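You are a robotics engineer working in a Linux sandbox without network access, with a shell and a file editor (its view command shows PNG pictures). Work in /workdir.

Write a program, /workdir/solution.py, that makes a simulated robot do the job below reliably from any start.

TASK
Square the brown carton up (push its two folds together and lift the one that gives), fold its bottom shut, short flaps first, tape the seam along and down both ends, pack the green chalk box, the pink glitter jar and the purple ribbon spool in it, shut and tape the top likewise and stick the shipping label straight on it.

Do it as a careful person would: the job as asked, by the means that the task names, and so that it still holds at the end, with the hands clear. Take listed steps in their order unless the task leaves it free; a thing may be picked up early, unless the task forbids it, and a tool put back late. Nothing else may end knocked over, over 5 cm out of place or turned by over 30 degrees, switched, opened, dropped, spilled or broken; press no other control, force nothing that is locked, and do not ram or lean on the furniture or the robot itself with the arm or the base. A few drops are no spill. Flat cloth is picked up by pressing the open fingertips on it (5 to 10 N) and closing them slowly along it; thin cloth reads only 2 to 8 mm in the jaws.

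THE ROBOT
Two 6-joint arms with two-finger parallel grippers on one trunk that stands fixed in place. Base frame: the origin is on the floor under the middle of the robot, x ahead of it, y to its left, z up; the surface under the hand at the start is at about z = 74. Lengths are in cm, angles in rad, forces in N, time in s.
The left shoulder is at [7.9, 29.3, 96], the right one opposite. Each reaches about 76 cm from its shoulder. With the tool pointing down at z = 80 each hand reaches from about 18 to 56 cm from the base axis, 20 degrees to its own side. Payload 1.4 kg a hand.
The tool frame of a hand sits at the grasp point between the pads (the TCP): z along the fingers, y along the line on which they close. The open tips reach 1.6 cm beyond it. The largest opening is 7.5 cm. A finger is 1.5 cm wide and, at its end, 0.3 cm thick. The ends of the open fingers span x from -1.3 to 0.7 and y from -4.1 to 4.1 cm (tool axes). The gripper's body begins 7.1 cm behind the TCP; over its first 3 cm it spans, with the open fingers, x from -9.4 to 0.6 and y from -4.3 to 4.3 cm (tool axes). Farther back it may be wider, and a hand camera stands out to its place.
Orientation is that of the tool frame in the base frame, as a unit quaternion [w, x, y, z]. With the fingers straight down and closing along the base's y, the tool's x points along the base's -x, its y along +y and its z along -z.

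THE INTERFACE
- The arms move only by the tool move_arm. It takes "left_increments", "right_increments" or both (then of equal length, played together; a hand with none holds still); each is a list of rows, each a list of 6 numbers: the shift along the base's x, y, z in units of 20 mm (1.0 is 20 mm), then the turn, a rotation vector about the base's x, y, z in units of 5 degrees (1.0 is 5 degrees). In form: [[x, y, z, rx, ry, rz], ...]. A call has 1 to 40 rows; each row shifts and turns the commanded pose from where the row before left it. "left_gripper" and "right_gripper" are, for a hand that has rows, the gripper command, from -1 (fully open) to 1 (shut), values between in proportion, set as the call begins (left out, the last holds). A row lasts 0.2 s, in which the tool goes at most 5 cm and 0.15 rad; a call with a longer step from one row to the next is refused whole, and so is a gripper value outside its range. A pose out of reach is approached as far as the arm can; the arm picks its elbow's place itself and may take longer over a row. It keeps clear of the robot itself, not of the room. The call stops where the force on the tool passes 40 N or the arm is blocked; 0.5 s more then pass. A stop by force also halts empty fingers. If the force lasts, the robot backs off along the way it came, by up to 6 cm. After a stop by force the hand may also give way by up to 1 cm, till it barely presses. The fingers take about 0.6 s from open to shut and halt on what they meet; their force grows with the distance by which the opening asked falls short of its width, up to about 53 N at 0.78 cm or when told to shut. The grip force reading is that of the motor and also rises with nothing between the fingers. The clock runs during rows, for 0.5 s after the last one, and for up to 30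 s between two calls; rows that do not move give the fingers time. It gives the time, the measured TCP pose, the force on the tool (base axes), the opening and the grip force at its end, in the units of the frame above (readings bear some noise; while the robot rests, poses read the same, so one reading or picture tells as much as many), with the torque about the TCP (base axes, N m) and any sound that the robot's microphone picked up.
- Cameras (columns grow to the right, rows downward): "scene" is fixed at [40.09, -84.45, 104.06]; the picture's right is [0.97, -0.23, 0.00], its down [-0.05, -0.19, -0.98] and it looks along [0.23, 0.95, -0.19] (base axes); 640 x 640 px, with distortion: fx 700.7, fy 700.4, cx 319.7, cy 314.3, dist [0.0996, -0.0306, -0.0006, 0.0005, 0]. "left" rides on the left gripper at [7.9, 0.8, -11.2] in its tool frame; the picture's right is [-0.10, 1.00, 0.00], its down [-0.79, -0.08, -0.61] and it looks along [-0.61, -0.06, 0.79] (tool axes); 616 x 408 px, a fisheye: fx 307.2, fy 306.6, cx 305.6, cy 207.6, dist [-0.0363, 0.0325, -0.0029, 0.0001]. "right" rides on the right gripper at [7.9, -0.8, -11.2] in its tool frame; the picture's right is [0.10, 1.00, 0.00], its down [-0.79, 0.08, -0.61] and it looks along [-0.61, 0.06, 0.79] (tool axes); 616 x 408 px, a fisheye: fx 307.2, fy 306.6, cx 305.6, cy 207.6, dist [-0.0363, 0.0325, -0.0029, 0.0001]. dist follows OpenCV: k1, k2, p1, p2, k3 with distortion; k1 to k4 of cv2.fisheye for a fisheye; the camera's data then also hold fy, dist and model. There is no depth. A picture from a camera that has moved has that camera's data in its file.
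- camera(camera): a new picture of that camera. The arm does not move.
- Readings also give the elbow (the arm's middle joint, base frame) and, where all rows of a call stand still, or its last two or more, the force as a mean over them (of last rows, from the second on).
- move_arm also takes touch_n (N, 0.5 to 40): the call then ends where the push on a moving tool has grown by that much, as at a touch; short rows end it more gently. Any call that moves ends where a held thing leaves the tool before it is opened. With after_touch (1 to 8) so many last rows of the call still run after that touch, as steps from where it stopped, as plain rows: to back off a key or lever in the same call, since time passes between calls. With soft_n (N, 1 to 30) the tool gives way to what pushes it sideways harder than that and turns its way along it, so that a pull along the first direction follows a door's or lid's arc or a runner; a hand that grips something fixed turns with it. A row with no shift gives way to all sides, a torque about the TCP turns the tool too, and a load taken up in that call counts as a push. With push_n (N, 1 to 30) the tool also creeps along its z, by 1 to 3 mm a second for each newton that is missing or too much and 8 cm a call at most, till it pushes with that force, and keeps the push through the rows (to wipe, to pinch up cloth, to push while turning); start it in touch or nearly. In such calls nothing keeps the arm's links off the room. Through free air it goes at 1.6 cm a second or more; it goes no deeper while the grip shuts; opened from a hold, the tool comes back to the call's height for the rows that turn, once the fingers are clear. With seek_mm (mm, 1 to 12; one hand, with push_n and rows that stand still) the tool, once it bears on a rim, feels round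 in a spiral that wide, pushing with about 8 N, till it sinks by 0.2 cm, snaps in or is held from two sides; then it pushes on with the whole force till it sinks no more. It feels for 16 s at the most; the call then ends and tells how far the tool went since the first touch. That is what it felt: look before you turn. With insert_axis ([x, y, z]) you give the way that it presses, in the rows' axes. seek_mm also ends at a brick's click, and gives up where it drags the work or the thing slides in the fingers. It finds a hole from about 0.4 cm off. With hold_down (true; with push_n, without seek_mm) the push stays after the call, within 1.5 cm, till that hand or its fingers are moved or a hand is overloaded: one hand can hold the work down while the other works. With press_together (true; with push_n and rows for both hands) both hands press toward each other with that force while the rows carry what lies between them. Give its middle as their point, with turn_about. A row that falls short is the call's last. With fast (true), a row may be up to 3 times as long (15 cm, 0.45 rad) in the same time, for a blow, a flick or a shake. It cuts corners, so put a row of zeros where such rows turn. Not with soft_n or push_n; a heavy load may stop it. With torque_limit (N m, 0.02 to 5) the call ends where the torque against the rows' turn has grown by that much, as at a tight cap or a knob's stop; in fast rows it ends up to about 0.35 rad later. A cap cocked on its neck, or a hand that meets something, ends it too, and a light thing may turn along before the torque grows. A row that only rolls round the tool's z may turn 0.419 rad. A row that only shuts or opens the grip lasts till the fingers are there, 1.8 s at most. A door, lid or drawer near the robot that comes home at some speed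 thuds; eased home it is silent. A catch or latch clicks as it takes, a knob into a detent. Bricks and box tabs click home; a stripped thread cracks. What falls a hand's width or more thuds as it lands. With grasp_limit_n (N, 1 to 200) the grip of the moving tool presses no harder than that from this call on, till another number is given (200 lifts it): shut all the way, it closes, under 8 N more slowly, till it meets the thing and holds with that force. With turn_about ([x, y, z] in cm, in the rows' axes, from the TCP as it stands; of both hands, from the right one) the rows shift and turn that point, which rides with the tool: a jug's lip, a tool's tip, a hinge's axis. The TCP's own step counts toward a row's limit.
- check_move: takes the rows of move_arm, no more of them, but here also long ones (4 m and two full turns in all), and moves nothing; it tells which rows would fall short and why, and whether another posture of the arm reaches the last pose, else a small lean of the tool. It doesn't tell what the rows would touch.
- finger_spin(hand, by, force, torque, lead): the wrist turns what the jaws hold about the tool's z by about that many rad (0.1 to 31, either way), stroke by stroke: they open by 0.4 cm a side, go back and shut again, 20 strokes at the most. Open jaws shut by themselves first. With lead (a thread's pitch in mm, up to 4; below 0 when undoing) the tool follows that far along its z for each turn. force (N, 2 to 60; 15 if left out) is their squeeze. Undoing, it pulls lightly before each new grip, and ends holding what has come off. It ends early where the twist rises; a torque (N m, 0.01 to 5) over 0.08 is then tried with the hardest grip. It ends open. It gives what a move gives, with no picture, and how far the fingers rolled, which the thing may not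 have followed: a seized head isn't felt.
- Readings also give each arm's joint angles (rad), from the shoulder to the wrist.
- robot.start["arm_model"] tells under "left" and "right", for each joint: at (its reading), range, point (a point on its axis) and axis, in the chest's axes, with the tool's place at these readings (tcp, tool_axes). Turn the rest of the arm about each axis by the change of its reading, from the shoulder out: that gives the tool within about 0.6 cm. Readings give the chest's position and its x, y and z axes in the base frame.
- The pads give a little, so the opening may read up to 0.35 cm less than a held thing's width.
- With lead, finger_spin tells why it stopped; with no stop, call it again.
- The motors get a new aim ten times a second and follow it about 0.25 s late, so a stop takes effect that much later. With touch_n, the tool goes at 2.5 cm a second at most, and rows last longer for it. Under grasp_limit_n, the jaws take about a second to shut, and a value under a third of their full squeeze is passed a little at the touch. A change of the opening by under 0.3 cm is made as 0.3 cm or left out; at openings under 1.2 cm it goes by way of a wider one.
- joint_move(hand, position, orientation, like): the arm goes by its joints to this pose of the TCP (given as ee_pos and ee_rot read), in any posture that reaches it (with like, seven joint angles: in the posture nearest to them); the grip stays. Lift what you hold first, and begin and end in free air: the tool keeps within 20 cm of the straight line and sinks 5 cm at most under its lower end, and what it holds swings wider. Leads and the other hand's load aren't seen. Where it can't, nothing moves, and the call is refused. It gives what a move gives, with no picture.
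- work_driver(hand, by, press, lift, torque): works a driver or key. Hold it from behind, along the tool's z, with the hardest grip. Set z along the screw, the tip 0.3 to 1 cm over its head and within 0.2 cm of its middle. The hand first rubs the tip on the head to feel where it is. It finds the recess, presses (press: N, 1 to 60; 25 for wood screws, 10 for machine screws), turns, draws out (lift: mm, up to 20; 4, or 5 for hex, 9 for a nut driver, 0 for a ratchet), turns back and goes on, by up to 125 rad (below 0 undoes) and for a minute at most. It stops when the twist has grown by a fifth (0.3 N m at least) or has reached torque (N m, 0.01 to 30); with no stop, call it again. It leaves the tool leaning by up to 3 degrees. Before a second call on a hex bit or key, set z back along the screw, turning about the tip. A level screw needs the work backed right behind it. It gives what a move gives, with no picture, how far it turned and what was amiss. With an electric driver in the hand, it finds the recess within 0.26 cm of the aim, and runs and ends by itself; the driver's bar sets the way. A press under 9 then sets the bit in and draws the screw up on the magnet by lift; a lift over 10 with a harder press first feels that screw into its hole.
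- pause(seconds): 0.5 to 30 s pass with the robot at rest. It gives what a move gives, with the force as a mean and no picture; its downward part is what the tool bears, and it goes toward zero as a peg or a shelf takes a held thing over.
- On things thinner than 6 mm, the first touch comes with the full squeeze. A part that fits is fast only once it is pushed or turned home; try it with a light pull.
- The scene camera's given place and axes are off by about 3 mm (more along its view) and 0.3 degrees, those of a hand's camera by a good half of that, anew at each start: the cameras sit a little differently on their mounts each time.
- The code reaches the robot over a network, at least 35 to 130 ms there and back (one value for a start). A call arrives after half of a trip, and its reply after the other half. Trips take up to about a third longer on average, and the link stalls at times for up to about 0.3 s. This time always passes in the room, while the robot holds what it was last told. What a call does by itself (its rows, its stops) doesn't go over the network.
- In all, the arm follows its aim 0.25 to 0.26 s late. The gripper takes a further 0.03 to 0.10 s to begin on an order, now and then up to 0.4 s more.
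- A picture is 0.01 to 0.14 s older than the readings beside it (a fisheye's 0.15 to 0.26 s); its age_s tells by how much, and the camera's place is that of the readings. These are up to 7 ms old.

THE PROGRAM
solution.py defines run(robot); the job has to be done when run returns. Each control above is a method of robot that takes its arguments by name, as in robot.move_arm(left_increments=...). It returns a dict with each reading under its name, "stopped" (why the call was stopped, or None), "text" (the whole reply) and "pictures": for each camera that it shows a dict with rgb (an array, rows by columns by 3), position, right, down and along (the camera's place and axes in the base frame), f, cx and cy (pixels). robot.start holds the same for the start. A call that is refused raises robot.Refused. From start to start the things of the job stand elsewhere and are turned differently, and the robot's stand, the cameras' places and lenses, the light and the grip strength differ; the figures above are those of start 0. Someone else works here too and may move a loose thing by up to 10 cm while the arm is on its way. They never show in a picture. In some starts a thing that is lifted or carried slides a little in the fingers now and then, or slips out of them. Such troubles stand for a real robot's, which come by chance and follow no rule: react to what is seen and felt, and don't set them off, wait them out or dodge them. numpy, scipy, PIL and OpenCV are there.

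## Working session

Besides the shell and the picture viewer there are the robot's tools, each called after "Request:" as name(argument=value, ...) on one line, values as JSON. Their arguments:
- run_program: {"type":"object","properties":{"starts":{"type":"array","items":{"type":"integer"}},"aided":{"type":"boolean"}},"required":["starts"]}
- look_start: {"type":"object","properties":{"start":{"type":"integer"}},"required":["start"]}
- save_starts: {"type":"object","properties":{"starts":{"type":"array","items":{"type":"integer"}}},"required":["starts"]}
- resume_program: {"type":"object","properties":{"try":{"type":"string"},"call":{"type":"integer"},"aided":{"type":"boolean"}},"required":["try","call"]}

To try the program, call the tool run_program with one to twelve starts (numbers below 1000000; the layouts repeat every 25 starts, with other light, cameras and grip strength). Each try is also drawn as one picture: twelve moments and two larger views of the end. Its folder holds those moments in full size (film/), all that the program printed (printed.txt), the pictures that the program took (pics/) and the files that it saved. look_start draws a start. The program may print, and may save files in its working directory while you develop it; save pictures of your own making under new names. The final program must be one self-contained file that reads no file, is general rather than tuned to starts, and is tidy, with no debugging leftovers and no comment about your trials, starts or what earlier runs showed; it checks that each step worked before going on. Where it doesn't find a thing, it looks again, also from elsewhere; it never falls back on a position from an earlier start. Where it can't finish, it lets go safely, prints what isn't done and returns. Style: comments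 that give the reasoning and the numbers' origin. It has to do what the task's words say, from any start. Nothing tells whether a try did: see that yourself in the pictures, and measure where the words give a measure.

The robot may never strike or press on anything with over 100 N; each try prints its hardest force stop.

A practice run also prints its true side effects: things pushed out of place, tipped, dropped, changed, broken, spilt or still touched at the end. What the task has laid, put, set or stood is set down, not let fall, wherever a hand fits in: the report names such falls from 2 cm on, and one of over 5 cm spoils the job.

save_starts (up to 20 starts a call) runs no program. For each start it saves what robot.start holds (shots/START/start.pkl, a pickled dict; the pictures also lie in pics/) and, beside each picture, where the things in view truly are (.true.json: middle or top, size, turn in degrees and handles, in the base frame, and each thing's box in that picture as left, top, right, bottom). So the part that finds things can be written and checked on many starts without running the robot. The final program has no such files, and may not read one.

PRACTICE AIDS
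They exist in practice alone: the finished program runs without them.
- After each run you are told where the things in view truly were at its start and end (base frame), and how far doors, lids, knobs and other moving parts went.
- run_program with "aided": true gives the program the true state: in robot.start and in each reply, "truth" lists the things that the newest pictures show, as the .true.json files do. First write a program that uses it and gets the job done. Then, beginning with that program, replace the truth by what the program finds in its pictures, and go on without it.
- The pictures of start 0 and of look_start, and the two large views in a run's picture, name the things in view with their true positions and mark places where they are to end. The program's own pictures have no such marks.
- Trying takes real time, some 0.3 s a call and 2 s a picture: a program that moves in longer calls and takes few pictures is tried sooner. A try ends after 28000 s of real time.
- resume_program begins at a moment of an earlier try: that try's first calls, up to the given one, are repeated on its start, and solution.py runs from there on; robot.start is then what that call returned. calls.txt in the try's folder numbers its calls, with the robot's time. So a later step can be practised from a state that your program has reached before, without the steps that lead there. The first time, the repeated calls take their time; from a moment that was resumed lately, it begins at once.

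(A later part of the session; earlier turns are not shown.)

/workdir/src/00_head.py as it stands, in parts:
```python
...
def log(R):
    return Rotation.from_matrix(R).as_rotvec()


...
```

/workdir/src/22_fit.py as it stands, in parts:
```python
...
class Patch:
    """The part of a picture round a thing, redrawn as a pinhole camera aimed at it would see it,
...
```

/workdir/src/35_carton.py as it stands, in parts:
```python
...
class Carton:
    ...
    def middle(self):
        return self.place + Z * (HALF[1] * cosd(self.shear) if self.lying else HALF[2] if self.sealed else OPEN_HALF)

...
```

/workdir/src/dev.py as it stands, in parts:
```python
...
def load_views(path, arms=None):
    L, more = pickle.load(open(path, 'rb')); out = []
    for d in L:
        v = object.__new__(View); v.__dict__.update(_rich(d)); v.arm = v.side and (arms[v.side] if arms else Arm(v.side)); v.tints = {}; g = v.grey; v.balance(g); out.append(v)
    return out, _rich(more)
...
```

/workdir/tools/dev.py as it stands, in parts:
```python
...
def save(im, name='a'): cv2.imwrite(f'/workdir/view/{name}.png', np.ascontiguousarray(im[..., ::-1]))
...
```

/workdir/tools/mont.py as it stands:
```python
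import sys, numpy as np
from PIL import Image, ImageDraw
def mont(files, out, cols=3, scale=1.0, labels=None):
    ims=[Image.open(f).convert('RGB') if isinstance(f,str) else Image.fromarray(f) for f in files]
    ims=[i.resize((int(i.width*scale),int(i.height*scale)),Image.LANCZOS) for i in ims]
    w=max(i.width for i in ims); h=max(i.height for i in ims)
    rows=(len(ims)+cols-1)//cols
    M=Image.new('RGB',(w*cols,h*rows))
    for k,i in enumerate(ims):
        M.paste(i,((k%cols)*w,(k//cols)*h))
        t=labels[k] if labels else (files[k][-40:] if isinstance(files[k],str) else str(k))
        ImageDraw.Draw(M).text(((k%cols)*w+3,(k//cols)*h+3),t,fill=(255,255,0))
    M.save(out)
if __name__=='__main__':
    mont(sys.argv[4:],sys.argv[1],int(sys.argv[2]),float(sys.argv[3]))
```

Request:
run_program(starts=[8,13,16,3], aided=true)

```text
start 8: the program ran to its end; ended at 1264 s after 632 calls; force stops 0; side effects: none; picture: runs/082_start8/film.png
truly, at the start (base frame, cm): brown carton middle [47.0, -15.0, 74.2], turned -90.0 degrees; green chalk box middle [43.2, 24.5, 75.2], turned 86.0 degrees; brown carton inside top [42.5, -15.0, 81.3], turned -90.0 degrees; pink glitter jar middle [36.2, 15.4, 75.8], turned -156.0 degrees; purple ribbon spool middle [64.9, 1.5, 75.4], turned -24.0 degrees; shipping label middle [58.8, 12.5, 81.5], turned -90.0 degrees; brown carton left bottom flap middle [38.8, -12.0, 74.8], turned to 0.0 degrees (shut 90.0, open 0.0); brown carton front bottom flap middle [38.4, -15.0, 74.2], turned to 0.0 degrees (shut 90.0, open 0.0); brown carton left wall middle [47.0, -12.0, 74.8], turned to 2.0 degrees (shut 90.0, open 0.0); brown carton back bottom flap middle [38.4, -29.0, 75.1], turned to 0.0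 degrees (shut 90.0, open 0.0); brown carton back wall middle [47.0, -29.0, 75.1], turned to 178.0 degrees (shut 90.0, open 0.0); brown carton left top flap middle [55.2, -12.0, 74.8], turned to 0.0 degrees (shut 90.0, open 0.0); label feeder middle [62.1, 12.5, 77.7], turned -90.0 degrees; brown carton front top flap middle [55.6, -15.0, 74.2], turned to 0.0 degrees (shut 90.0, open 0.0); brown carton back top flap middle [55.6, -29.0, 75.1], turned to 0.0 degrees (shut 90.0, open 0.0)
truly, at the end (base frame, cm): brown carton middle [52.2, -12.5, 79.2], turned -42.0 degrees; shipping label middle [45.4, -20.4, 84.5], turned -132.0 degrees; blue tape gun middle [51.8, -56.5, 76.9], turned 7.0 degrees; brown carton back wall middle [43.1, -23.6, 79.2], turned to 92.8 degrees (shut 90.0, open 0.0); brown carton back top flap middle [45.4, -20.9, 84.3], turned to 90.2 degrees (shut 90.0, open 0.0); brown carton right top flap middle [52.4, -22.6, 83.9], turned to 91.0 degrees (shut 90.0, open 0.0); brown carton right wall middle [55.2, -24.8, 79.2], turned to 87.2 degrees (shut 90.0, open 0.0); brown carton left top flap middle [42.8, -13.5, 83.9], turned to 89.9 degrees (shut 90.0, open 0.0)
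truly, parts that move: brown carton left bottom flap turns from 90 (shut) to 0 (open) degrees: 0 at the start, 0 to 149 on the way, 89.7 at the end; brown carton front bottom flap turns from 90 (shut) to 0 (open) degrees: 0 at the start, 0 to 90.3 on the way, 90 at the end; brown carton left wall turns from 90 (shut) to 0 (open) degrees: 2 at the start, 2 to 131.4 on the way, 87.2 at the end; brown carton back bottom flap turns from 90 (shut) to 0 (open) degrees: 0 at the start, -22.7 to 90.4 on the way, 90 at the end; brown carton back wall turns from 90 (shut) to 0 (open) degrees: 178 at the start, 48.6 to 178 on the way, 92.8 at the end; brown carton left top flap turns from 90 (shut) to 0 (open) degrees: 0 at the start, 0 to 149.2 on the way, 89.9 at the end; brown carton front top flap turns from 90 (shut) to 0 (open) degrees: 0 at the start, -0.1 to 90.4 on the way, 90.3 at the end; brown carton back top flap turns from 90 (shut) to 0 (open) degrees: 0 at the start, -1.3 to 90.4 on the way, 90.2 at the end
Could not fold its top: stopped in row 2 (left hand): the arm was blocked; the commanded pose is now the measured one
The carton is packed, taped and labelled.

start 13: the program ran to its end; ended at 1390 s after 682 calls; force stops 0; side effects: none; picture: runs/082_start13/film.png
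truly, at the start (base frame, cm): brown carton middle [49.2, -5.8, 74.2], turned -96.0 degrees; green chalk box middle [39.5, 16.3, 75.2], turned -33.0 degrees; brown carton inside top [44.7, -5.3, 81.3], turned -96.0 degrees; pink glitter jar middle [52.9, 12.9, 75.8], turned 92.0 degrees; purple ribbon spool middle [38.4, 30.0, 75.4], turned -95.0 degrees; shipping label middle [56.2, 27.0, 81.5], turned -70.0 degrees; brown carton front bottom flap middle [40.6, -4.9, 74.2], turned to 0.0 degrees (shut 90.0, open 0.0); brown carton left bottom flap middle [41.3, -1.9, 74.8], turned to 0.0 degrees (shut 90.0, open 0.0); brown carton back bottom flap middle [39.2, -18.8, 75.1], turned to 0.0 degrees (shut 90.0, open 0.0); brown carton right bottom flap middle [39.2, -21.8, 74.4], turned to -0.0 degrees (shut 90.0, open 0.0); brown carton left wall middle [49.5, -2.8, 74.8], turned to 2.0 degrees (shut 90.0, open 0.0); brown carton back wall middle [47.7, -19.7, 75.1], turned to 178.0 degrees (shut 90.0, open 0.0); label feeder middle [59.3, 28.1, 77.7], turned -70.0 degrees; brown carton left top flap middle [57.7, -3.6, 74.8], turned to 0.0 degrees (shut 90.0, open 0.0); brown carton front top flap middle [57.8, -6.7, 74.2], turned to 0.0 degrees (shut 90.0, open 0.0); brown carton back top flap middle [56.3, -20.6, 75.1], turned to 0.0 degrees (shut 90.0, open 0.0)
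truly, at the end (base frame, cm): brown carton middle [47.4, -20.0, 79.2], turned 135.0 degrees; shipping label middle [50.0, -17.1, 84.5], turned -136.0 degrees; blue tape gun middle [51.2, -45.4, 76.9], turned -10.0 degrees; brown carton front top flap middle [49.9, -17.5, 84.3], turned to 90.3 degrees (shut 90.0, open 0.0); label feeder middle [59.3, 28.1, 77.7], turned -70.0 degrees
truly, parts that move: brown carton front bottom flap turns from 90 (shut) to 0 (open) degrees: 0 at the start, -1.3 to 90.3 on the way, 90 at the end; brown carton left bottom flap turns from 90 (shut) to 0 (open) degrees: 0 at the start, 0 to 149.2 on the way, 89.7 at the end; brown carton back bottom flap turns from 90 (shut) to 0 (open) degrees: 0 at the start, -9.9 to 90.3 on the way, 90 at the end; brown carton right bottom flap turns from 90 (shut) to 0 (open) degrees: -0 at the start, -0 to 142.9 on the way, 89.7 at the end; brown carton left wall turns from 90 (shut) to 0 (open) degrees: 2 at the start, 2 to 134.9 on the way, 89.1 at the end; brown carton back wall turns from 90 (shut) to 0 (open) degrees: 178 at the start, 45.1 to 178 on the way, 90.9 at the end; brown carton left top flap turns from 90 (shut) to 0 (open) degrees: 0 at the start, 0 to 138 on the way, 89.9 at the end; brown carton front top flap turns from 90 (shut) to 0 (open) degrees: 0 at the start, -0.3 to 90.4 on the way, 90.3 at the end
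Could not put the gun back: stopped in row 4 (right hand): the held thing left the tool; the commanded pose is now the measured one
The carton is packed, taped and labelled.

start 16: the program ran to its end; ended at 969 s after 472 calls; force stops 0; side effects: none; picture: runs/082_start16/film.png
truly, at the start (base frame, cm): brown carton middle [49.1, -18.8, 74.2], turned -25.0 degrees; green chalk box middle [47.6, 6.9, 75.2], turned 154.0 degrees; brown carton inside top [47.2, -22.9, 81.3], turned -25.0 degrees; pink glitter jar middle [42.6, 19.6, 75.8], turned 144.0 degrees; purple ribbon spool middle [60.7, -4.2, 75.4], turned 5.0 degrees; shipping label middle [57.7, 25.9, 81.5], turned -99.0 degrees; brown carton left bottom flap middle [42.9, -25.0, 74.8], turned to 0.0 degrees (shut 90.0, open 0.0); brown carton left wall middle [46.4, -17.5, 74.8], turned to 2.0 degrees (shut 90.0, open 0.0); brown carton front bottom flap middle [45.5, -26.6, 74.2], turned to 0.0 degrees (shut 90.0, open 0.0); brown carton left top flap middle [49.9, -10.1, 74.8], turned to 0.0 degrees (shut 90.0, open 0.0); brown carton front top flap middle [52.8, -11.0, 74.2], turned to 0.0 degrees (shut 90.0, open 0.0); brown carton back bottom flap middle [58.1, -32.6, 75.1], turned to 0.0 degrees (shut 90.0, open 0.0); brown carton back wall middle [61.8, -24.8, 75.1], turned to 178.0 degrees (shut 90.0, open 0.0); label feeder middle [60.9, 25.3, 77.7], turned -99.0 degrees; brown carton back top flap middle [65.5, -16.9, 75.1], turned to 0.0 degrees (shut 90.0, open 0.0)
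truly, at the end (base frame, cm): brown carton middle [48.9, -13.6, 88.5], turned -55.0 degrees; green chalk box middle [39.4, 31.1, 75.2], turned 80.0 degrees; brown carton inside top [52.5, -11.0, 81.4], turned -55.0 degrees; pink glitter jar middle [42.6, 19.6, 75.8], turned 144.0 degrees; purple ribbon spool middle [49.7, 37.4, 75.4], turned -130.0 degrees; shipping label middle [57.7, 25.9, 81.5], turned -99.0 degrees; blue tape gun middle [47.5, -59.4, 76.9], turned 35.0 degrees; brown carton right top flap middle [48.2, -26.9, 81.4], turned to 0.4 degrees (shut 90.0, open 0.0); brown carton front top flap middle [41.8, -18.6, 88.5], turned to 0.8 degrees (shut 90.0, open 0.0); brown carton back top flap middle [42.2, -19.1, 74.2], turned to 0.9 degrees (shut 90.0, open 0.0)
truly, parts that move: brown carton left bottom flap turns from 90 (shut) to 0 (open) degrees: 0 at the start, 0 to 150.2 on the way, 89.7 at the end; brown carton left wall turns from 90 (shut) to 0 (open) degrees: 2 at the start, 2 to 133.5 on the way, 87.2 at the end; brown carton front bottom flap turns from 90 (shut) to 0 (open) degrees: 0 at the start, -0.7 to 90.3 on the way, 89.9 at the end; brown carton left top flap turns from 90 (shut) to 0 (open) degrees: 0 at the start, 0 to 2.3 on the way, 1.3 at the end; brown carton front top flap turns from 90 (shut) to 0 (open) degrees: 0 at the start, 0 to 3.4 on the way, 0.8 at the end; brown carton back bottom flap turns from 90 (shut) to 0 (open) degrees: 0 at the start, -19 to 90.3 on the way, 89.4 at the end; brown carton back wall turns from 90 (shut) to 0 (open) degrees: 178 at the start, 46.5 to 178 on the way, 92.8 at the end; brown carton back top flap turns from 90 (shut) to 0 (open) degrees: 0 at the start, 0 to 1.4 on the way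, 0.9 at the end
Could not turn it over: stopped in row 3 (left hand): the arm was blocked (hand on something outside); the commanded pose is now the measured one
Could not turn it over: stopped in row 5 (left hand): the arm was blocked (hand on something outside); the commanded pose is now the measured one
Could not turn it over: stopped in row 3 (left hand): the arm was blocked (hand on something outside); the commanded pose is now the measured one
Could not turn it over: stopped in row 5 (left hand): the arm was blocked (hand on something outside); the commanded pose is now the measured one
Not done: turn it over, pack it, fold its top, tape its top, stick the label on, put the gun back

start 3: the program ran to its end; ended at 561 s after 282 calls; force stops 0; side effects: prize chalk on the floor; picture: runs/082_start3/film.png
truly, at the start (base frame, cm): brown carton middle [41.6, -13.3, 74.2], turned -56.0 degrees; green chalk box middle [45.4, 30.8, 75.2], turned 19.0 degrees; brown carton inside top [37.9, -15.9, 81.3], turned -56.0 degrees; pink glitter jar middle [52.0, 6.7, 75.8], turned -33.0 degrees; purple ribbon spool middle [39.3, 5.1, 75.4], turned -56.0 degrees; shipping label middle [60.6, 17.9, 81.5], turned -83.0 degrees; brown carton left bottom flap middle [33.1, -15.5, 74.8], turned to 0.0 degrees (shut 90.0, open 0.0); brown carton front bottom flap middle [34.5, -18.2, 74.2], turned to 0.0 degrees (shut 90.0, open 0.0); brown carton left wall middle [39.9, -10.9, 74.8], turned to 2.0 degrees (shut 90.0, open 0.0); brown carton left top flap middle [46.7, -6.2, 74.8], turned to 0.0 degrees (shut 90.0, open 0.0); brown carton back bottom flap middle [42.4, -29.8, 75.1], turned to 0.0 degrees (shut 90.0, open 0.0); brown carton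 front top flap middle [48.7, -8.5, 74.2], turned to 0.0 degrees (shut 90.0, open 0.0); brown carton back wall middle [49.5, -24.9, 75.1], turned to 178.0 degrees (shut 90.0, open 0.0); brown carton right bottom flap middle [44.4, -32.0, 74.4], turned to -0.0 degrees (shut 90.0, open 0.0); brown carton right wall middle [51.2, -27.4, 74.4], turned to 2.0 degrees (shut 90.0, open 0.0); brown carton back top flap middle [56.6, -20.0, 75.1], turned to 0.0 degrees (shut 90.0, open 0.0)
truly, at the end (base frame, cm): green chalk box middle [15.4, 46.2, 1.2], turned -118.0 degrees; pink glitter jar middle [32.6, 25.0, 75.8], turned -32.0 degrees; purple ribbon spool middle [31.0, 34.2, 75.4], turned 0.0 degrees; shipping label middle [60.6, 17.9, 81.5], turned -83.0 degrees; blue tape gun middle [39.2, -64.1, 76.9], turned 24.0 degrees
truly, parts that move: brown carton left bottom flap turns from 90 (shut) to 0 (open) degrees: 0 at the start, 0 to 11.2 on the way, 3.6 at the end; brown carton front bottom flap turns from 90 (shut) to 0 (open) degrees: 0 at the start, -7.1 to 0.3 on the way, -1.5 at the end; brown carton left wall turns from 90 (shut) to 0 (open) degrees: 2 at the start, 2 to 133 on the way, 57.3 at the end; brown carton left top flap turns from 90 (shut) to 0 (open) degrees: 0 at the start, 0 to 0 on the way, 0 at the end; brown carton back bottom flap turns from 90 (shut) to 0 (open) degrees: 0 at the start, -17.6 to 0.2 on the way, -12.5 at the end; brown carton front top flap turns from 90 (shut) to 0 (open) degrees: 0 at the start, -0.1 to 1.6 on the way, 0.7 at the end; brown carton back wall turns from 90 (shut) to 0 (open) degrees: 178 at the start, 47 to 178 on the way, 122.7 at the end; brown carton right bottom flap turns from 90 (shut) to 0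 (open) degrees: -0 at the start, -0 to 12.2 on the way, 4.4 at the end
Could not make room: missed the glitter jar
Could not fold its bottom: stopped in row 3 (left hand): the arm was blocked (hand on something outside); the commanded pose is now the measured one
Could not fold its bottom: stopped in row 3 (left hand): the arm was blocked (hand on something outside); the commanded pose is now the measured one
Could not fold its bottom: row 3 (row 3: the arm would meet the other arm; short by 1.0 cm and 0.052 rad)
Could not fold its bottom: row 3 (row 3: the arm would meet the other arm; short by 1.1 cm and 0.07 rad)
Not done: fold its bottom, tape its bottom, turn it over, pack it, fold its top, tape its top, stick the label on, put the gun back
```

```bash
cd /workdir; cat > tools/sum.sh <<'EOF'
#!/bin/bash
# sum.sh NNN [pattern]: troubles of each start of a run
for d in /workdir/runs/$1_*; do echo "## $(basename $d) last: $(grep '=====' $d/log.txt | tail -1)"; grep -E "TROUBLE|CRASH|!!|SOUND${2:+|$2}" $d/log.txt | cut -c1-${W:-210} | head -${N:-12}; done
EOF
chmod +x tools/sum.sh; tools/sum.sh 082 ERR
```

```text
## 082_start13 last: ===== 12 END
  ERR 109 right [0.079, -0.003, 0.03, 0.13] arc
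  ERR 166 left [0.001, 0.039, 0.032, 0.14] crease_long
  ERR 181 left [-0.003, 0.04, 0.027, 0.141] crease_long
  ERR 256 left [-0.007, -0.014, -0.038, -0.128] carry
  ERR 258 left [-0.005, -0.009, -0.042, -0.126] carry
  ERR 259 left [-0.005, 0.004, -0.01, -0.127] carry
  ERR 274 left [-0.005, -0.013, -0.011, -0.145] carry
  ERR 286 left [-0.008, -0.028, -0.03, -0.136] carry
  ERR 288 left [-0.006, -0.043, -0.009, -0.135] carry
  !! margin 427 right -0.17 [ 0.4  1.1  0.3  1.7  1.5 -2. ]
  !! margin 429 right -0.23 [ 0.4  1.2  0.2  1.6  1.5 -2. ]
  !! margin 430 right -0.23 [ 0.4  1.2  0.2  1.6  1.5 -2. ]
## 082_start16 last: ===== 6 turn it over
  ERR 135 left [0.087, -0.0, -0.042, -0.156] both
  ERR 135 right [0.084, 0.06, 0.04, 0.13] both
  ERR 136 right [0.069, 0.006, 0.03, 0.145] arc
  ERR 136 left [0.077, -0.007, -0.039, -0.15] arc
  ERR 137 left [0.067, -0.004, -0.032, -0.133] arc
  ERR 193 left [0.011, 0.044, 0.036, 0.129] crease_long
  ERR 308 left [-0.006, -0.003, -0.041, -0.129] carry
  ERR 310 left [-0.002, -0.03, -0.014, -0.143] carry
  ERR 311 left [0.001, 0.016, -0.013, -0.135] carry
  ERR 323 left [0.002, -0.01, -0.043, -0.132] carry
  ERR 326 left [0.008, -0.0, -0.013, -0.148] carry
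  ERR 338 left [0.001, -0.011, -0.037, -0.145] carry
## 082_start3 last: ===== 4 fold its bottom
TROUBLE missed the glitter jar ['clear_item:grip = take_item(rig, side, name, MOVING', 'take_item:raise Trouble(f"missed the {name}")']
  ERR 142 left [0.082, -0.005, -0.034, -0.14] both
  ERR 143 right [0.07, 0.002, 0.038, 0.126] arc
  ERR 143 left [0.068, -0.017, -0.033, -0.155] arc
  ERR 144 left [0.055, -0.014, -0.031, -0.136] arc
TROUBLE stopped in row 3 (left hand): the arm was blocked (hand on something outside); the commanded pose is now the measured one ['fold_short:rig.play({side: [at(side, angle) for ang']
  ERR 228 left [-0.003, 0.093, 0.068, 0.134] fold_short
TROUBLE stopped in row 3 (left hand): the arm was blocked (hand on something outside); the commanded pose is now the measured one ['fold_short:rig.play({side: [at(side, angle) for ang']
  SOUND 241 ['thud, thud, thud, thud']
  ERR 248 left [-0.003, 0.085, -0.162, 0.109] travel
  ERR 253 left [-0.01, 0.058, -0.136, 0.099] travel
TROUBLE row 3 (row 3: the arm would meet the other arm; short by 1.0 cm and 0.052 rad) ['outlooks:yield look_from(rig, side, pose)', 'look_from:travel(rig, side, pose, rest=2)', 'travel:return rig.play({side: p
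## 082_start8 last: ===== 12 END
  ERR 142 left [0.085, -0.003, -0.043, -0.136] both
  ERR 142 right [0.075, 0.067, 0.051, 0.142] both
  ERR 143 right [0.061, 0.009, 0.031, 0.177] arc
  ERR 143 left [0.068, -0.012, -0.048, -0.139] arc
  ERR 144 right [0.071, 0.01, 0.031, 0.135] arc
  ERR 144 left [0.056, -0.011, -0.039, -0.126] arc
  ERR 216 left [-0.01, 0.042, 0.031, 0.128] crease_long
  ERR 289 left [-0.02, -0.007, -0.037, -0.141] carry
  ERR 291 left [-0.013, -0.017, -0.023, -0.131] carry
  ERR 292 left [-0.013, 0.013, -0.02, -0.129] carry
  ERR 304 left [-0.013, -0.017, -0.048, -0.129] carry
TROUBLE stopped in row 2 (left hand): the arm was blocked; the commanded pose is now the measured one ['crease_long:rig.play(through(first, first, 2), pushe']
```

```bash
cd /workdir; sed -n '/===== 10/,$p' runs/082_start8/log.txt | cut -c1-150; sed -n '/===== 10/,$p' runs/082_start13/log.txt | cut -c1-150 | grep -v "sees\|hover"; sed -n '/===== 6/,$p' runs/082_start16/log.txt | cut -c1-150 | head -32; rm view/a.png; python3 - <<'EOF'
exec(open('/workdir/tools/dev.py').read())
ims=[]
for r in ('082_start8','082_start13'):
    V,M=load_views(f'/workdir/runs/{r}/labelled.pkl')
    for v in V:
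        p=Patch(v,M['carton'].middle().p,15); ims.append(cv2.resize(cv2.remap(v.rgb,p.source,None,cv2.INTER_CUBIC),(400,400),interpolation=cv2.INTER_CUBIC))
Image=__import__('PIL.Image').Image
Image.fromarray(np.vstack([np.hstack(ims[:3]),np.hstack(ims[3:6])]).astype(np.uint8)).save('/workdir/view/a.png')
EOF
```

```text
===== 10 stick the label on
  sees feeder [59.9 11.7 -1.4] 0.74 2
#571 label 0 l tip 56.9 11.9 81.6 lag 0.2 0.1 0.1 (0 0 0) F (-3 -1 2) g 0.03
  #571 label -0.4 0.3 8.0 yaw 1.45 1 [81.5, 82.5]
  #580 label -0.2 3.2 5.7 yaw 0.85 25 [88.4, 92.3]
  #582 label -0.2 3.2 0.8 yaw 0.85 11 [84.5, 86.4]
  #601 label 0.0 3.3 -0.1 yaw 0.85 0 [84.5, 84.5]
  #606 SEE 48.3 -18.5 137.0 S sh -6 (90 90 90 90) q 0.81 | err 0.0 0.0 -0.1 1 wall 87.2 B -,-,-,90 T 90,91,90,90
CKPT 11 606 1218.9
===== 11 put the gun back
  sees gun [ 52.1 -75.2   0.3] 0.71 2
  hover gun [0.6 0.4 0.6] 0.8
#619 gun r tip 30.0 -72.0 75.2 lag 0.0 -0.1 0.3 (-1 0 0) F (-3 5 2) g 2.18
    gun centre off -0.2 -0.4 -0.3 yaw 2.0 tilt 1
    gun centre off -0.4 -0.4 -0.1 yaw 8.0 tilt 1
  sees gun [ 66.8 -60.6   5.1] 0.72 2
CKPT 12 632 1263.5
===== 12 END
===== 10 stick the label on
#572 label 0 l tip 52.1 25.8 81.9 lag 0.3 -0.1 0.4 (0 -1 0) F (-5 0 3) g 0.03
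  #572 label 0.3 -0.0 7.9 yaw 0.01 0 [81.5, 82.4]
  #581 label 0.2 3.1 5.4 yaw 0.2 26 [88.0, 92.0]
  confirm [-0.2  0.3 -0.4] 0.95 0.95
  #583 label -0.1 3.2 1.0 yaw 0.2 13 [84.5, 86.7]
  #602 label 0.2 3.2 -0.1 yaw 0.2 0 [84.5, 84.5]
  #607 SEE 51.3 -14.8 133.8 S sh -3 (90 90 90 90) q 0.83 | err -0.0 0.1 -0.1 1 wall 89.1 B -,90,90,90 T 90,90,90,90
CKPT 11 607 1258.4
===== 11 put the gun back
#620 gun r tip 37.4 -71.9 75.0 lag -0.1 -0.0 0.0 (0 0 0) F (-4 4 1) g 2.19
    gun centre off -0.9 -0.0 -0.0 yaw 12.0 tilt 1
    gun centre off -0.6 -0.2 -0.0 yaw -11.0 tilt 1
  STOP 626 stopped in row 4 (right hand): the held thing left the tool; the commanded pose is now the measured one
TROUBLE stopped in row 4 (right hand): the held thing left the tool; the commanded pose is now the measured one ['move_gun:lay_gun(rig, place)', 'lay_
  #633 SEE 51.4 -14.8 133.8 S sh -2 (90 90 90 90) q 0.82 | err 0.1 0.1 -0.1 1 wall 89.1 B -,90,90,90 T 90,90,90,90
#643 gun r tip 42.2 -46.0 74.9 lag 0.0 0.0 -0.0 (0 0 0) F (0 0 3) g 2.19
    gun centre off -0.7 -0.1 -0.0 yaw -10.0 tilt 1
    gun centre off -0.6 -0.1 0.0 yaw -11.0 tilt 0
  !! margin 659 right -0.22 [-0.1  1.3  0.2  1.6  1.7  2.3]
  !! margin 661 right -0.12 [-0.1  1.3  0.2  1.6  1.7  2.1]
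#670 gun r tip 42.1 -45.8 74.8 lag -0.1 -0.1 -0.2 (0 0 0) F (0 0 3) g 2.19
    gun centre off -0.5 -0.0 0.2 yaw -11.0 tilt 1
    gun centre off -0.5 0.0 0.2 yaw -11.0 tilt 0
CKPT 12 682 1389.8
===== 12 END
===== 6 turn it over
  confirm [ 0.2 -0.7 -0.3] 0.97 0.95
  #307 z 85.6 box 0.4 -4.6 0.5 yaw 1 tilt 180 l in box 10.1 -4.2 0.9 lag 0.4 -0.3 -0.4 r in box -10.6 -4.5 0.8 lag -0.2 -0.3 -0.3
  ERR 308 left [-0.006, -0.003, -0.041, -0.129] carry
  #308 z 85.6 box 0.4 -4.6 0.5 yaw 1 tilt 180 l in box 10.1 -3.9 1.0 lag 0.5 -0.6 -0.5 r in box -10.6 -4.6 0.8 lag -0.2 -0.2 -0.3
  #309 z 91.8 box 0.1 -1.8 -5.1 yaw -5 tilt 92 l in box 10.1 -4.6 1.7 lag 0.6 -0.8 -1.4 r in box -10.6 -4.3 0.4 lag 0.0 -0.4 0.0
  ERR 310 left [-0.002, -0.03, -0.014, -0.143] carry
  #310 z 91.8 box 0.1 -1.5 -4.8 yaw -4 tilt 91 l in box 10.2 -4.5 1.8 lag 0.7 -0.5 -1.3 r in box -10.5 -4.2 0.3 lag 0.1 -0.4 0.4
  ERR 311 left [0.001, 0.016, -0.013, -0.135] carry
  #311 z 85.5 box -0.2 -1.6 -4.2 yaw -5 tilt 90 l in box 10.3 -4.4 2.0 lag 0.2 -0.5 0.2 r in box -10.4 -4.3 0.3 lag -0.5 -0.4 0.1
  #312 z 85.5 box -0.1 -1.6 -4.2 yaw -5 tilt 90 l in box 10.1 -4.1 2.0 lag 0.2 -0.4 -0.1 r in box -10.4 -4.2 0.3 lag -0.4 -0.4 0.0
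  #318 SEE 49.4 -11.8 132.1 L sh -4 (0 0 5 0) q 0.94 | err 0.3 -0.1 0.0 0 wall 87.3 B 90,-,90,90 T 0,0,1,1
  confirm [-0.  -0.6 -0. ] 0.97 0.95
  #322 z 81.6 box 0.4 -4.1 -0.3 yaw 0 tilt 90 l in box 9.9 -0.1 4.0 lag 0.3 -0.1 -0.2 r in box -10.7 -0.0 4.0 lag -0.2 -0.2 -0.2
  ERR 323 left [0.002, -0.01, -0.043, -0.132] carry
  #323 z 81.6 box 0.4 -4.2 -0.3 yaw -0 tilt 90 l in box 10.0 0.0 3.8 lag 0.4 -0.4 -0.3 r in box -10.8 0.0 4.0 lag -0.2 -0.1 -0.3
  #324 z 87.2 box 0.7 -4.2 -1.6 yaw -0 tilt 75 l in box 10.0 0.2 3.8 lag 0.7 -0.6 -1.2 r in box -10.7 0.0 3.9 lag 0.1 -0.4 -0.1
  #325 z 87.2 box 0.4 -4.2 -1.5 yaw -1 tilt 72 l in box 10.0 0.2 3.9 lag 0.5 -0.7 -0.7 r in box -10.7 0.0 3.9 lag -0.1 -0.2 -0.1
  ERR 326 left [0.008, -0.0, -0.013, -0.148] carry
  #326 z 83.0 box 0.6 -4.2 -0.8 yaw -0 tilt 83 l in box 10.0 0.1 3.7 lag 0.5 -0.6 -0.7 r in box -10.8 0.0 3.9 lag -0.1 -0.3 -0.0
  #327 z 83.0 box 0.5 -4.0 -1.6 yaw -0 tilt 90 l in box 10.0 -1.0 3.8 lag 0.5 -0.3 -0.7 r in box -10.6 -1.3 3.7 lag -0.0 -0.3 -0.3
  #333 SEE 49.3 -11.4 135.8 L sh -4 (0 0 5 0) q 0.94 | err 0.4 -0.1 0.0 1 wall 87.3 B 90,-,90,90 T 1,0,1,1
  confirm [ 0.1 -0.7 -0.9] 0.97 0.95
  #337 z 81.6 box 0.5 -4.1 -0.3 yaw 1 tilt 90 l in box 9.9 0.1 3.6 lag 0.4 -0.4 -0.4 r in box -10.7 0.1 4.1 lag -0.2 -0.1 -0.4
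  ERR 338 left [0.001, -0.011, -0.037, -0.145] carry
  #338 z 81.6 box 0.5 -4.1 -0.3 yaw 0 tilt 90 l in box 10.0 0.2 3.5 lag 0.5 -0.5 -0.5 r in box -10.7 0.2 4.1 lag -0.1 -0.0 -0.5
  #339 z 87.2 box 0.5 -4.3 -1.7 yaw -0 tilt 74 l in box 10.0 0.2 3.6 lag 0.5 -0.8 -1.3 r in box -10.7 0.2 4.0 lag -0.1 -0.3 -0.4
  #340 z 87.2 box 0.5 -4.2 -1.4 yaw -1 tilt 73 l in box 10.0 0.3 3.5 lag 0.5 -0.9 -1.0 r in box -10.7 0.2 4.0 lag -0.1 -0.2 -0.2
  ERR 341 left [0.01, -0.007, -0.01, -0.151] carry
  #341 z 83.0 box 0.6 -4.2 -0.8 yaw 0 tilt 83 l in box 10.0 0.2 3.5 lag 0.5 -0.7 -1.0 r in box -10.7 0.2 4.1 lag -0.1 -0.2 -0.2
  #342 z 83.0 box 0.6 -4.1 -1.6 yaw 2 tilt 90 l in box 9.9 -0.9 3.4 lag 0.4 -0.5 -0.8 r in box -10.7 -1.3 4.2 lag -0.1 -0.2 -0.4
  #348 SEE 49.3 -11.3 138.4 L sh -4 (0 0 5 0) q 0.95 | err 0.5 -0.1 0.0 0 wall 87.3 B 90,-,90,90 T 1,0,1,1
```

View /workdir/view/a.png

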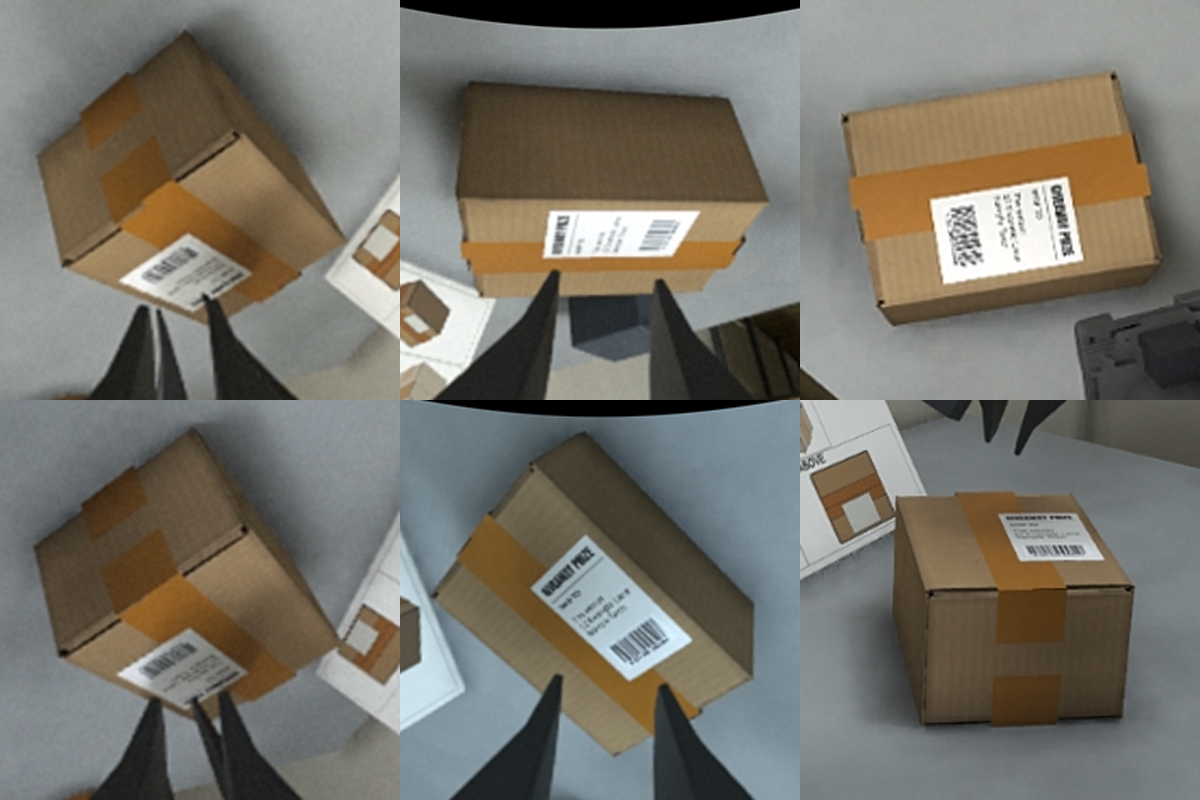

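```bash
cd /workdir; sed -n '/===== 1/,$p' runs/082_start3/log.txt | cut -c1-165 | grep -v "^{\|ERR\|^#1[0-9]* \(table\|touch\|arc [0-9]* l\)" | head -64; grep -B6 -A3 "margin 427" runs/082_start13/log.txt | cut -c1-150
```

```text
===== 1 make room
  place to fold and tape [ 46.5 -13.  137. ] 1.2
  place to fold and tape [ 50. -16. 137.] 1.16
  place to pack [36.  0. 60.] 0.87
  stand 26 90 left [135, 1]
  place to square the carton [ 45. -19.  92.] 0.8
  hover ribbon spool [ 0.  -0.3  0. ] 0.66
#47 ribbon spool l tip 40.1 4.3 75.0 lag 0.0 -0.1 -0.2 (0 0 0) F (0 1 2) g 5.08
    ribbon spool in box 23.7 0.8 13.8 tilt 0 in hand -0.6 -0.8 1.0
  moves ribbon spool left [39.8  4.2  0. ] [34. 32. 40.] 3
  hover glitter jar [ 0.5 -0.3  0. ] 0.58
#60 glitter jar l tip 52.9 6.1 75.7 lag 0.2 0.5 -0.3 (1 0 1) F (-2 3 1) g 0.0
    glitter jar in box 23.0 1.2 21.8 tilt 0 in hand -2.9 -6.6 0.4
TROUBLE missed the glitter jar ['clear_item:grip = take_item(rig, side, name, MOVING', 'take_item:raise Trouble(f"missed the {name}")']
  place to fold and tape [ 46.5 -13.  137. ] 1.2
  place to fold and tape [ 50. -16. 137.] 1.16
  place to pack [36.  0. 60.] 1.03
  stand 26 90 left [135, 1]
  place to square the carton [ 45. -19.  92.] 0.88
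  hover glitter jar [-4.2  2.3  0. ] 0.48
  sees glitter jar [46.6  8.   0. ] 0.62 2
  hover glitter jar [0.2 0.  0. ] 0.6
#79 glitter jar l tip 47.0 8.3 75.7 lag 0.0 0.0 -0.2 (0 0 0) F (-4 4 3) g 4.46
    glitter jar in box 23.2 1.1 21.7 tilt 0 in hand -0.6 -1.1 1.4
  moves glitter jar left [46.8  8.1  0. ] [34. 24.  0.] 3
  place to lay the gun [ 67.5 -47.8  36. ] 1.11
  place to lay the gun aside [ 53.  -62.9  24. ] 1.01
  sees gun [ 68.9 -48.2  28.2] 0.75 2
  hover gun [0.3 0.4 1.6] 0.75
#100 gun r tip 47.5 -56.1 74.8 lag -0.3 -0.1 -0.2 (0 0 0) F (-5 1 1) g 2.18
    gun centre off 0.3 -0.3 0.2 yaw 30.0 tilt 1
    gun centre off 0.4 -0.6 -0.3 yaw 25.0 tilt 1
  sees gun [ 53.5 -63.9  22.1] 0.73 2
CKPT 2 112 240.2
===== 2 square the carton
  sees flat carton [ 45.3 -19.8 123.5] 0.96 3
  #117 flat [ 45.3 -19.7 123.2] err [-0.   0.1 -1.1] 2
  sees flat carton [ 46.  -19.   93.1] 0.97 3
  #132 flat [ 45.9 -18.9  92.9] err [ 0.1 -0.1 -1.2] 2
#142 push l tip 45.1 -0.4 73.7 lag 0.1 0.3 0.5 (0 0 0) F (-4 19 3) g 0.0
#142 push r tip 47.5 -35.0 74.3 lag 0.8 -0.4 1.1 (0 -2 -1) F (-1 -15 6) g 0.49
#143 arc 10 r tip 46.6 -35.4 76.1 lag -0.2 0.6 0.0 (1 0 1) F (-4 -10 1) g 0.53
      wall 9.0 B 0,0,0,0 T 0,-,0,0
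#144 arc 22 r tip 46.7 -34.8 78.7 lag -0.0 0.4 -0.0 (0 0 0) F (8 -18 0) g 0.53
      wall 19.7 B 0,0,0,0 T 0,-,0,0
#145 arc 40 r tip 46.8 -32.8 82.2 lag 0.1 0.1 0.1 (0 0 0) F (4 -11 2) g 0.56
      wall 36.1 B 0,0,0,0 T 0,-,0,0
#146 arc 60 r tip 46.7 -29.6 85.3 lag 0.2 -0.4 0.3 (0 -1 0) F (6 -7 2) g 0.59
      wall 53.7 B 0,0,0,0 T 0,-,0,0
#147 arc 90 r tip 46.3 -21.7 88.0 lag 0.2 0.5 1.2 (2 -1 0) F (4 -4 4) g 0.63
      wall 89.3 B 0,0,0,0 T 0,-,0,0
#149 arc 91 r tip 46.1 -21.2 87.2 lag 0.1 -0.3 -0.2 (-2 -1 0) F (1 -1 9) g 3.56
      wall 95.8 B 0,0,0,0 T 0,-,0,0
#150 arc 102 r tip 45.6 -17.9 86.5 lag -0.4 0.4 -0.6 (-1 0 1) F (5 -1 7) g 3.56
      wall 110.8 B 0,0,0,0 T 0,-,0,0
#153 arc 124 r tip 45.0 -13.6 84.1 lag -0.7 -0.2 -0.9 (-2 2 1) F (0 0 5) g 3.53
      wall 131.2 B 0,0,0,0 T 0,-,0,0
#155 arc 85 r tip 46.3 -23.4 87.6 lag 0.1 0.1 0.2 (0 -1 0) F (-5 3 -1) g 3.53
      wall 89.7 B 0,0,0,0 T 0,-,0,0
  #161 SEE 44.9 -12.2 94.3 L sh 2 (0 0 0 0) q 0.96 | err -0.1 0.3 0.0 1 wall 89.3 B 0,0,0,0 T 0,0,-,0
CKPT 3 161 342.2
===== 3 stand it up
  stand 26 90 left [135, 1]
  confirm [ 0.  -0.   0.2] 0.98 0.98
    ribbon spool in box 7.1 0.9 2.2 tilt 0 in hand -2.2 -1.0 19.1
  #413 SEE 37.6 -4.2 49.9 S sh 0 (0 0 0 0) q 0.89 | err -0.1 -0.0 -0.0 -0 wall 89.1 B 90,90,90,90 T 1,0,0,0
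CKPT 8 413 855.4
===== 8 fold its top
  confirm [-0.1 -0.3  1.9] 0.94 0.93
  #426 SEE 50.5 -15.2 -45.3 S sh 1 (5 0 0 0) q 0.94 | err -0.6 -0.0 -0.0 1 wall 89.1 B 90,90,90,90 T 1,0,0,0
  !! margin 427 right -0.17 [ 0.4  1.1  0.3  1.7  1.5 -2. ]
  confirm [-0.2  0.2 -0. ] 0.96 0.95
  !! margin 429 right -0.23 [ 0.4  1.2  0.2  1.6  1.5 -2. ]
  !! margin 430 right -0.23 [ 0.4  1.2  0.2  1.6  1.5 -2. ]
```

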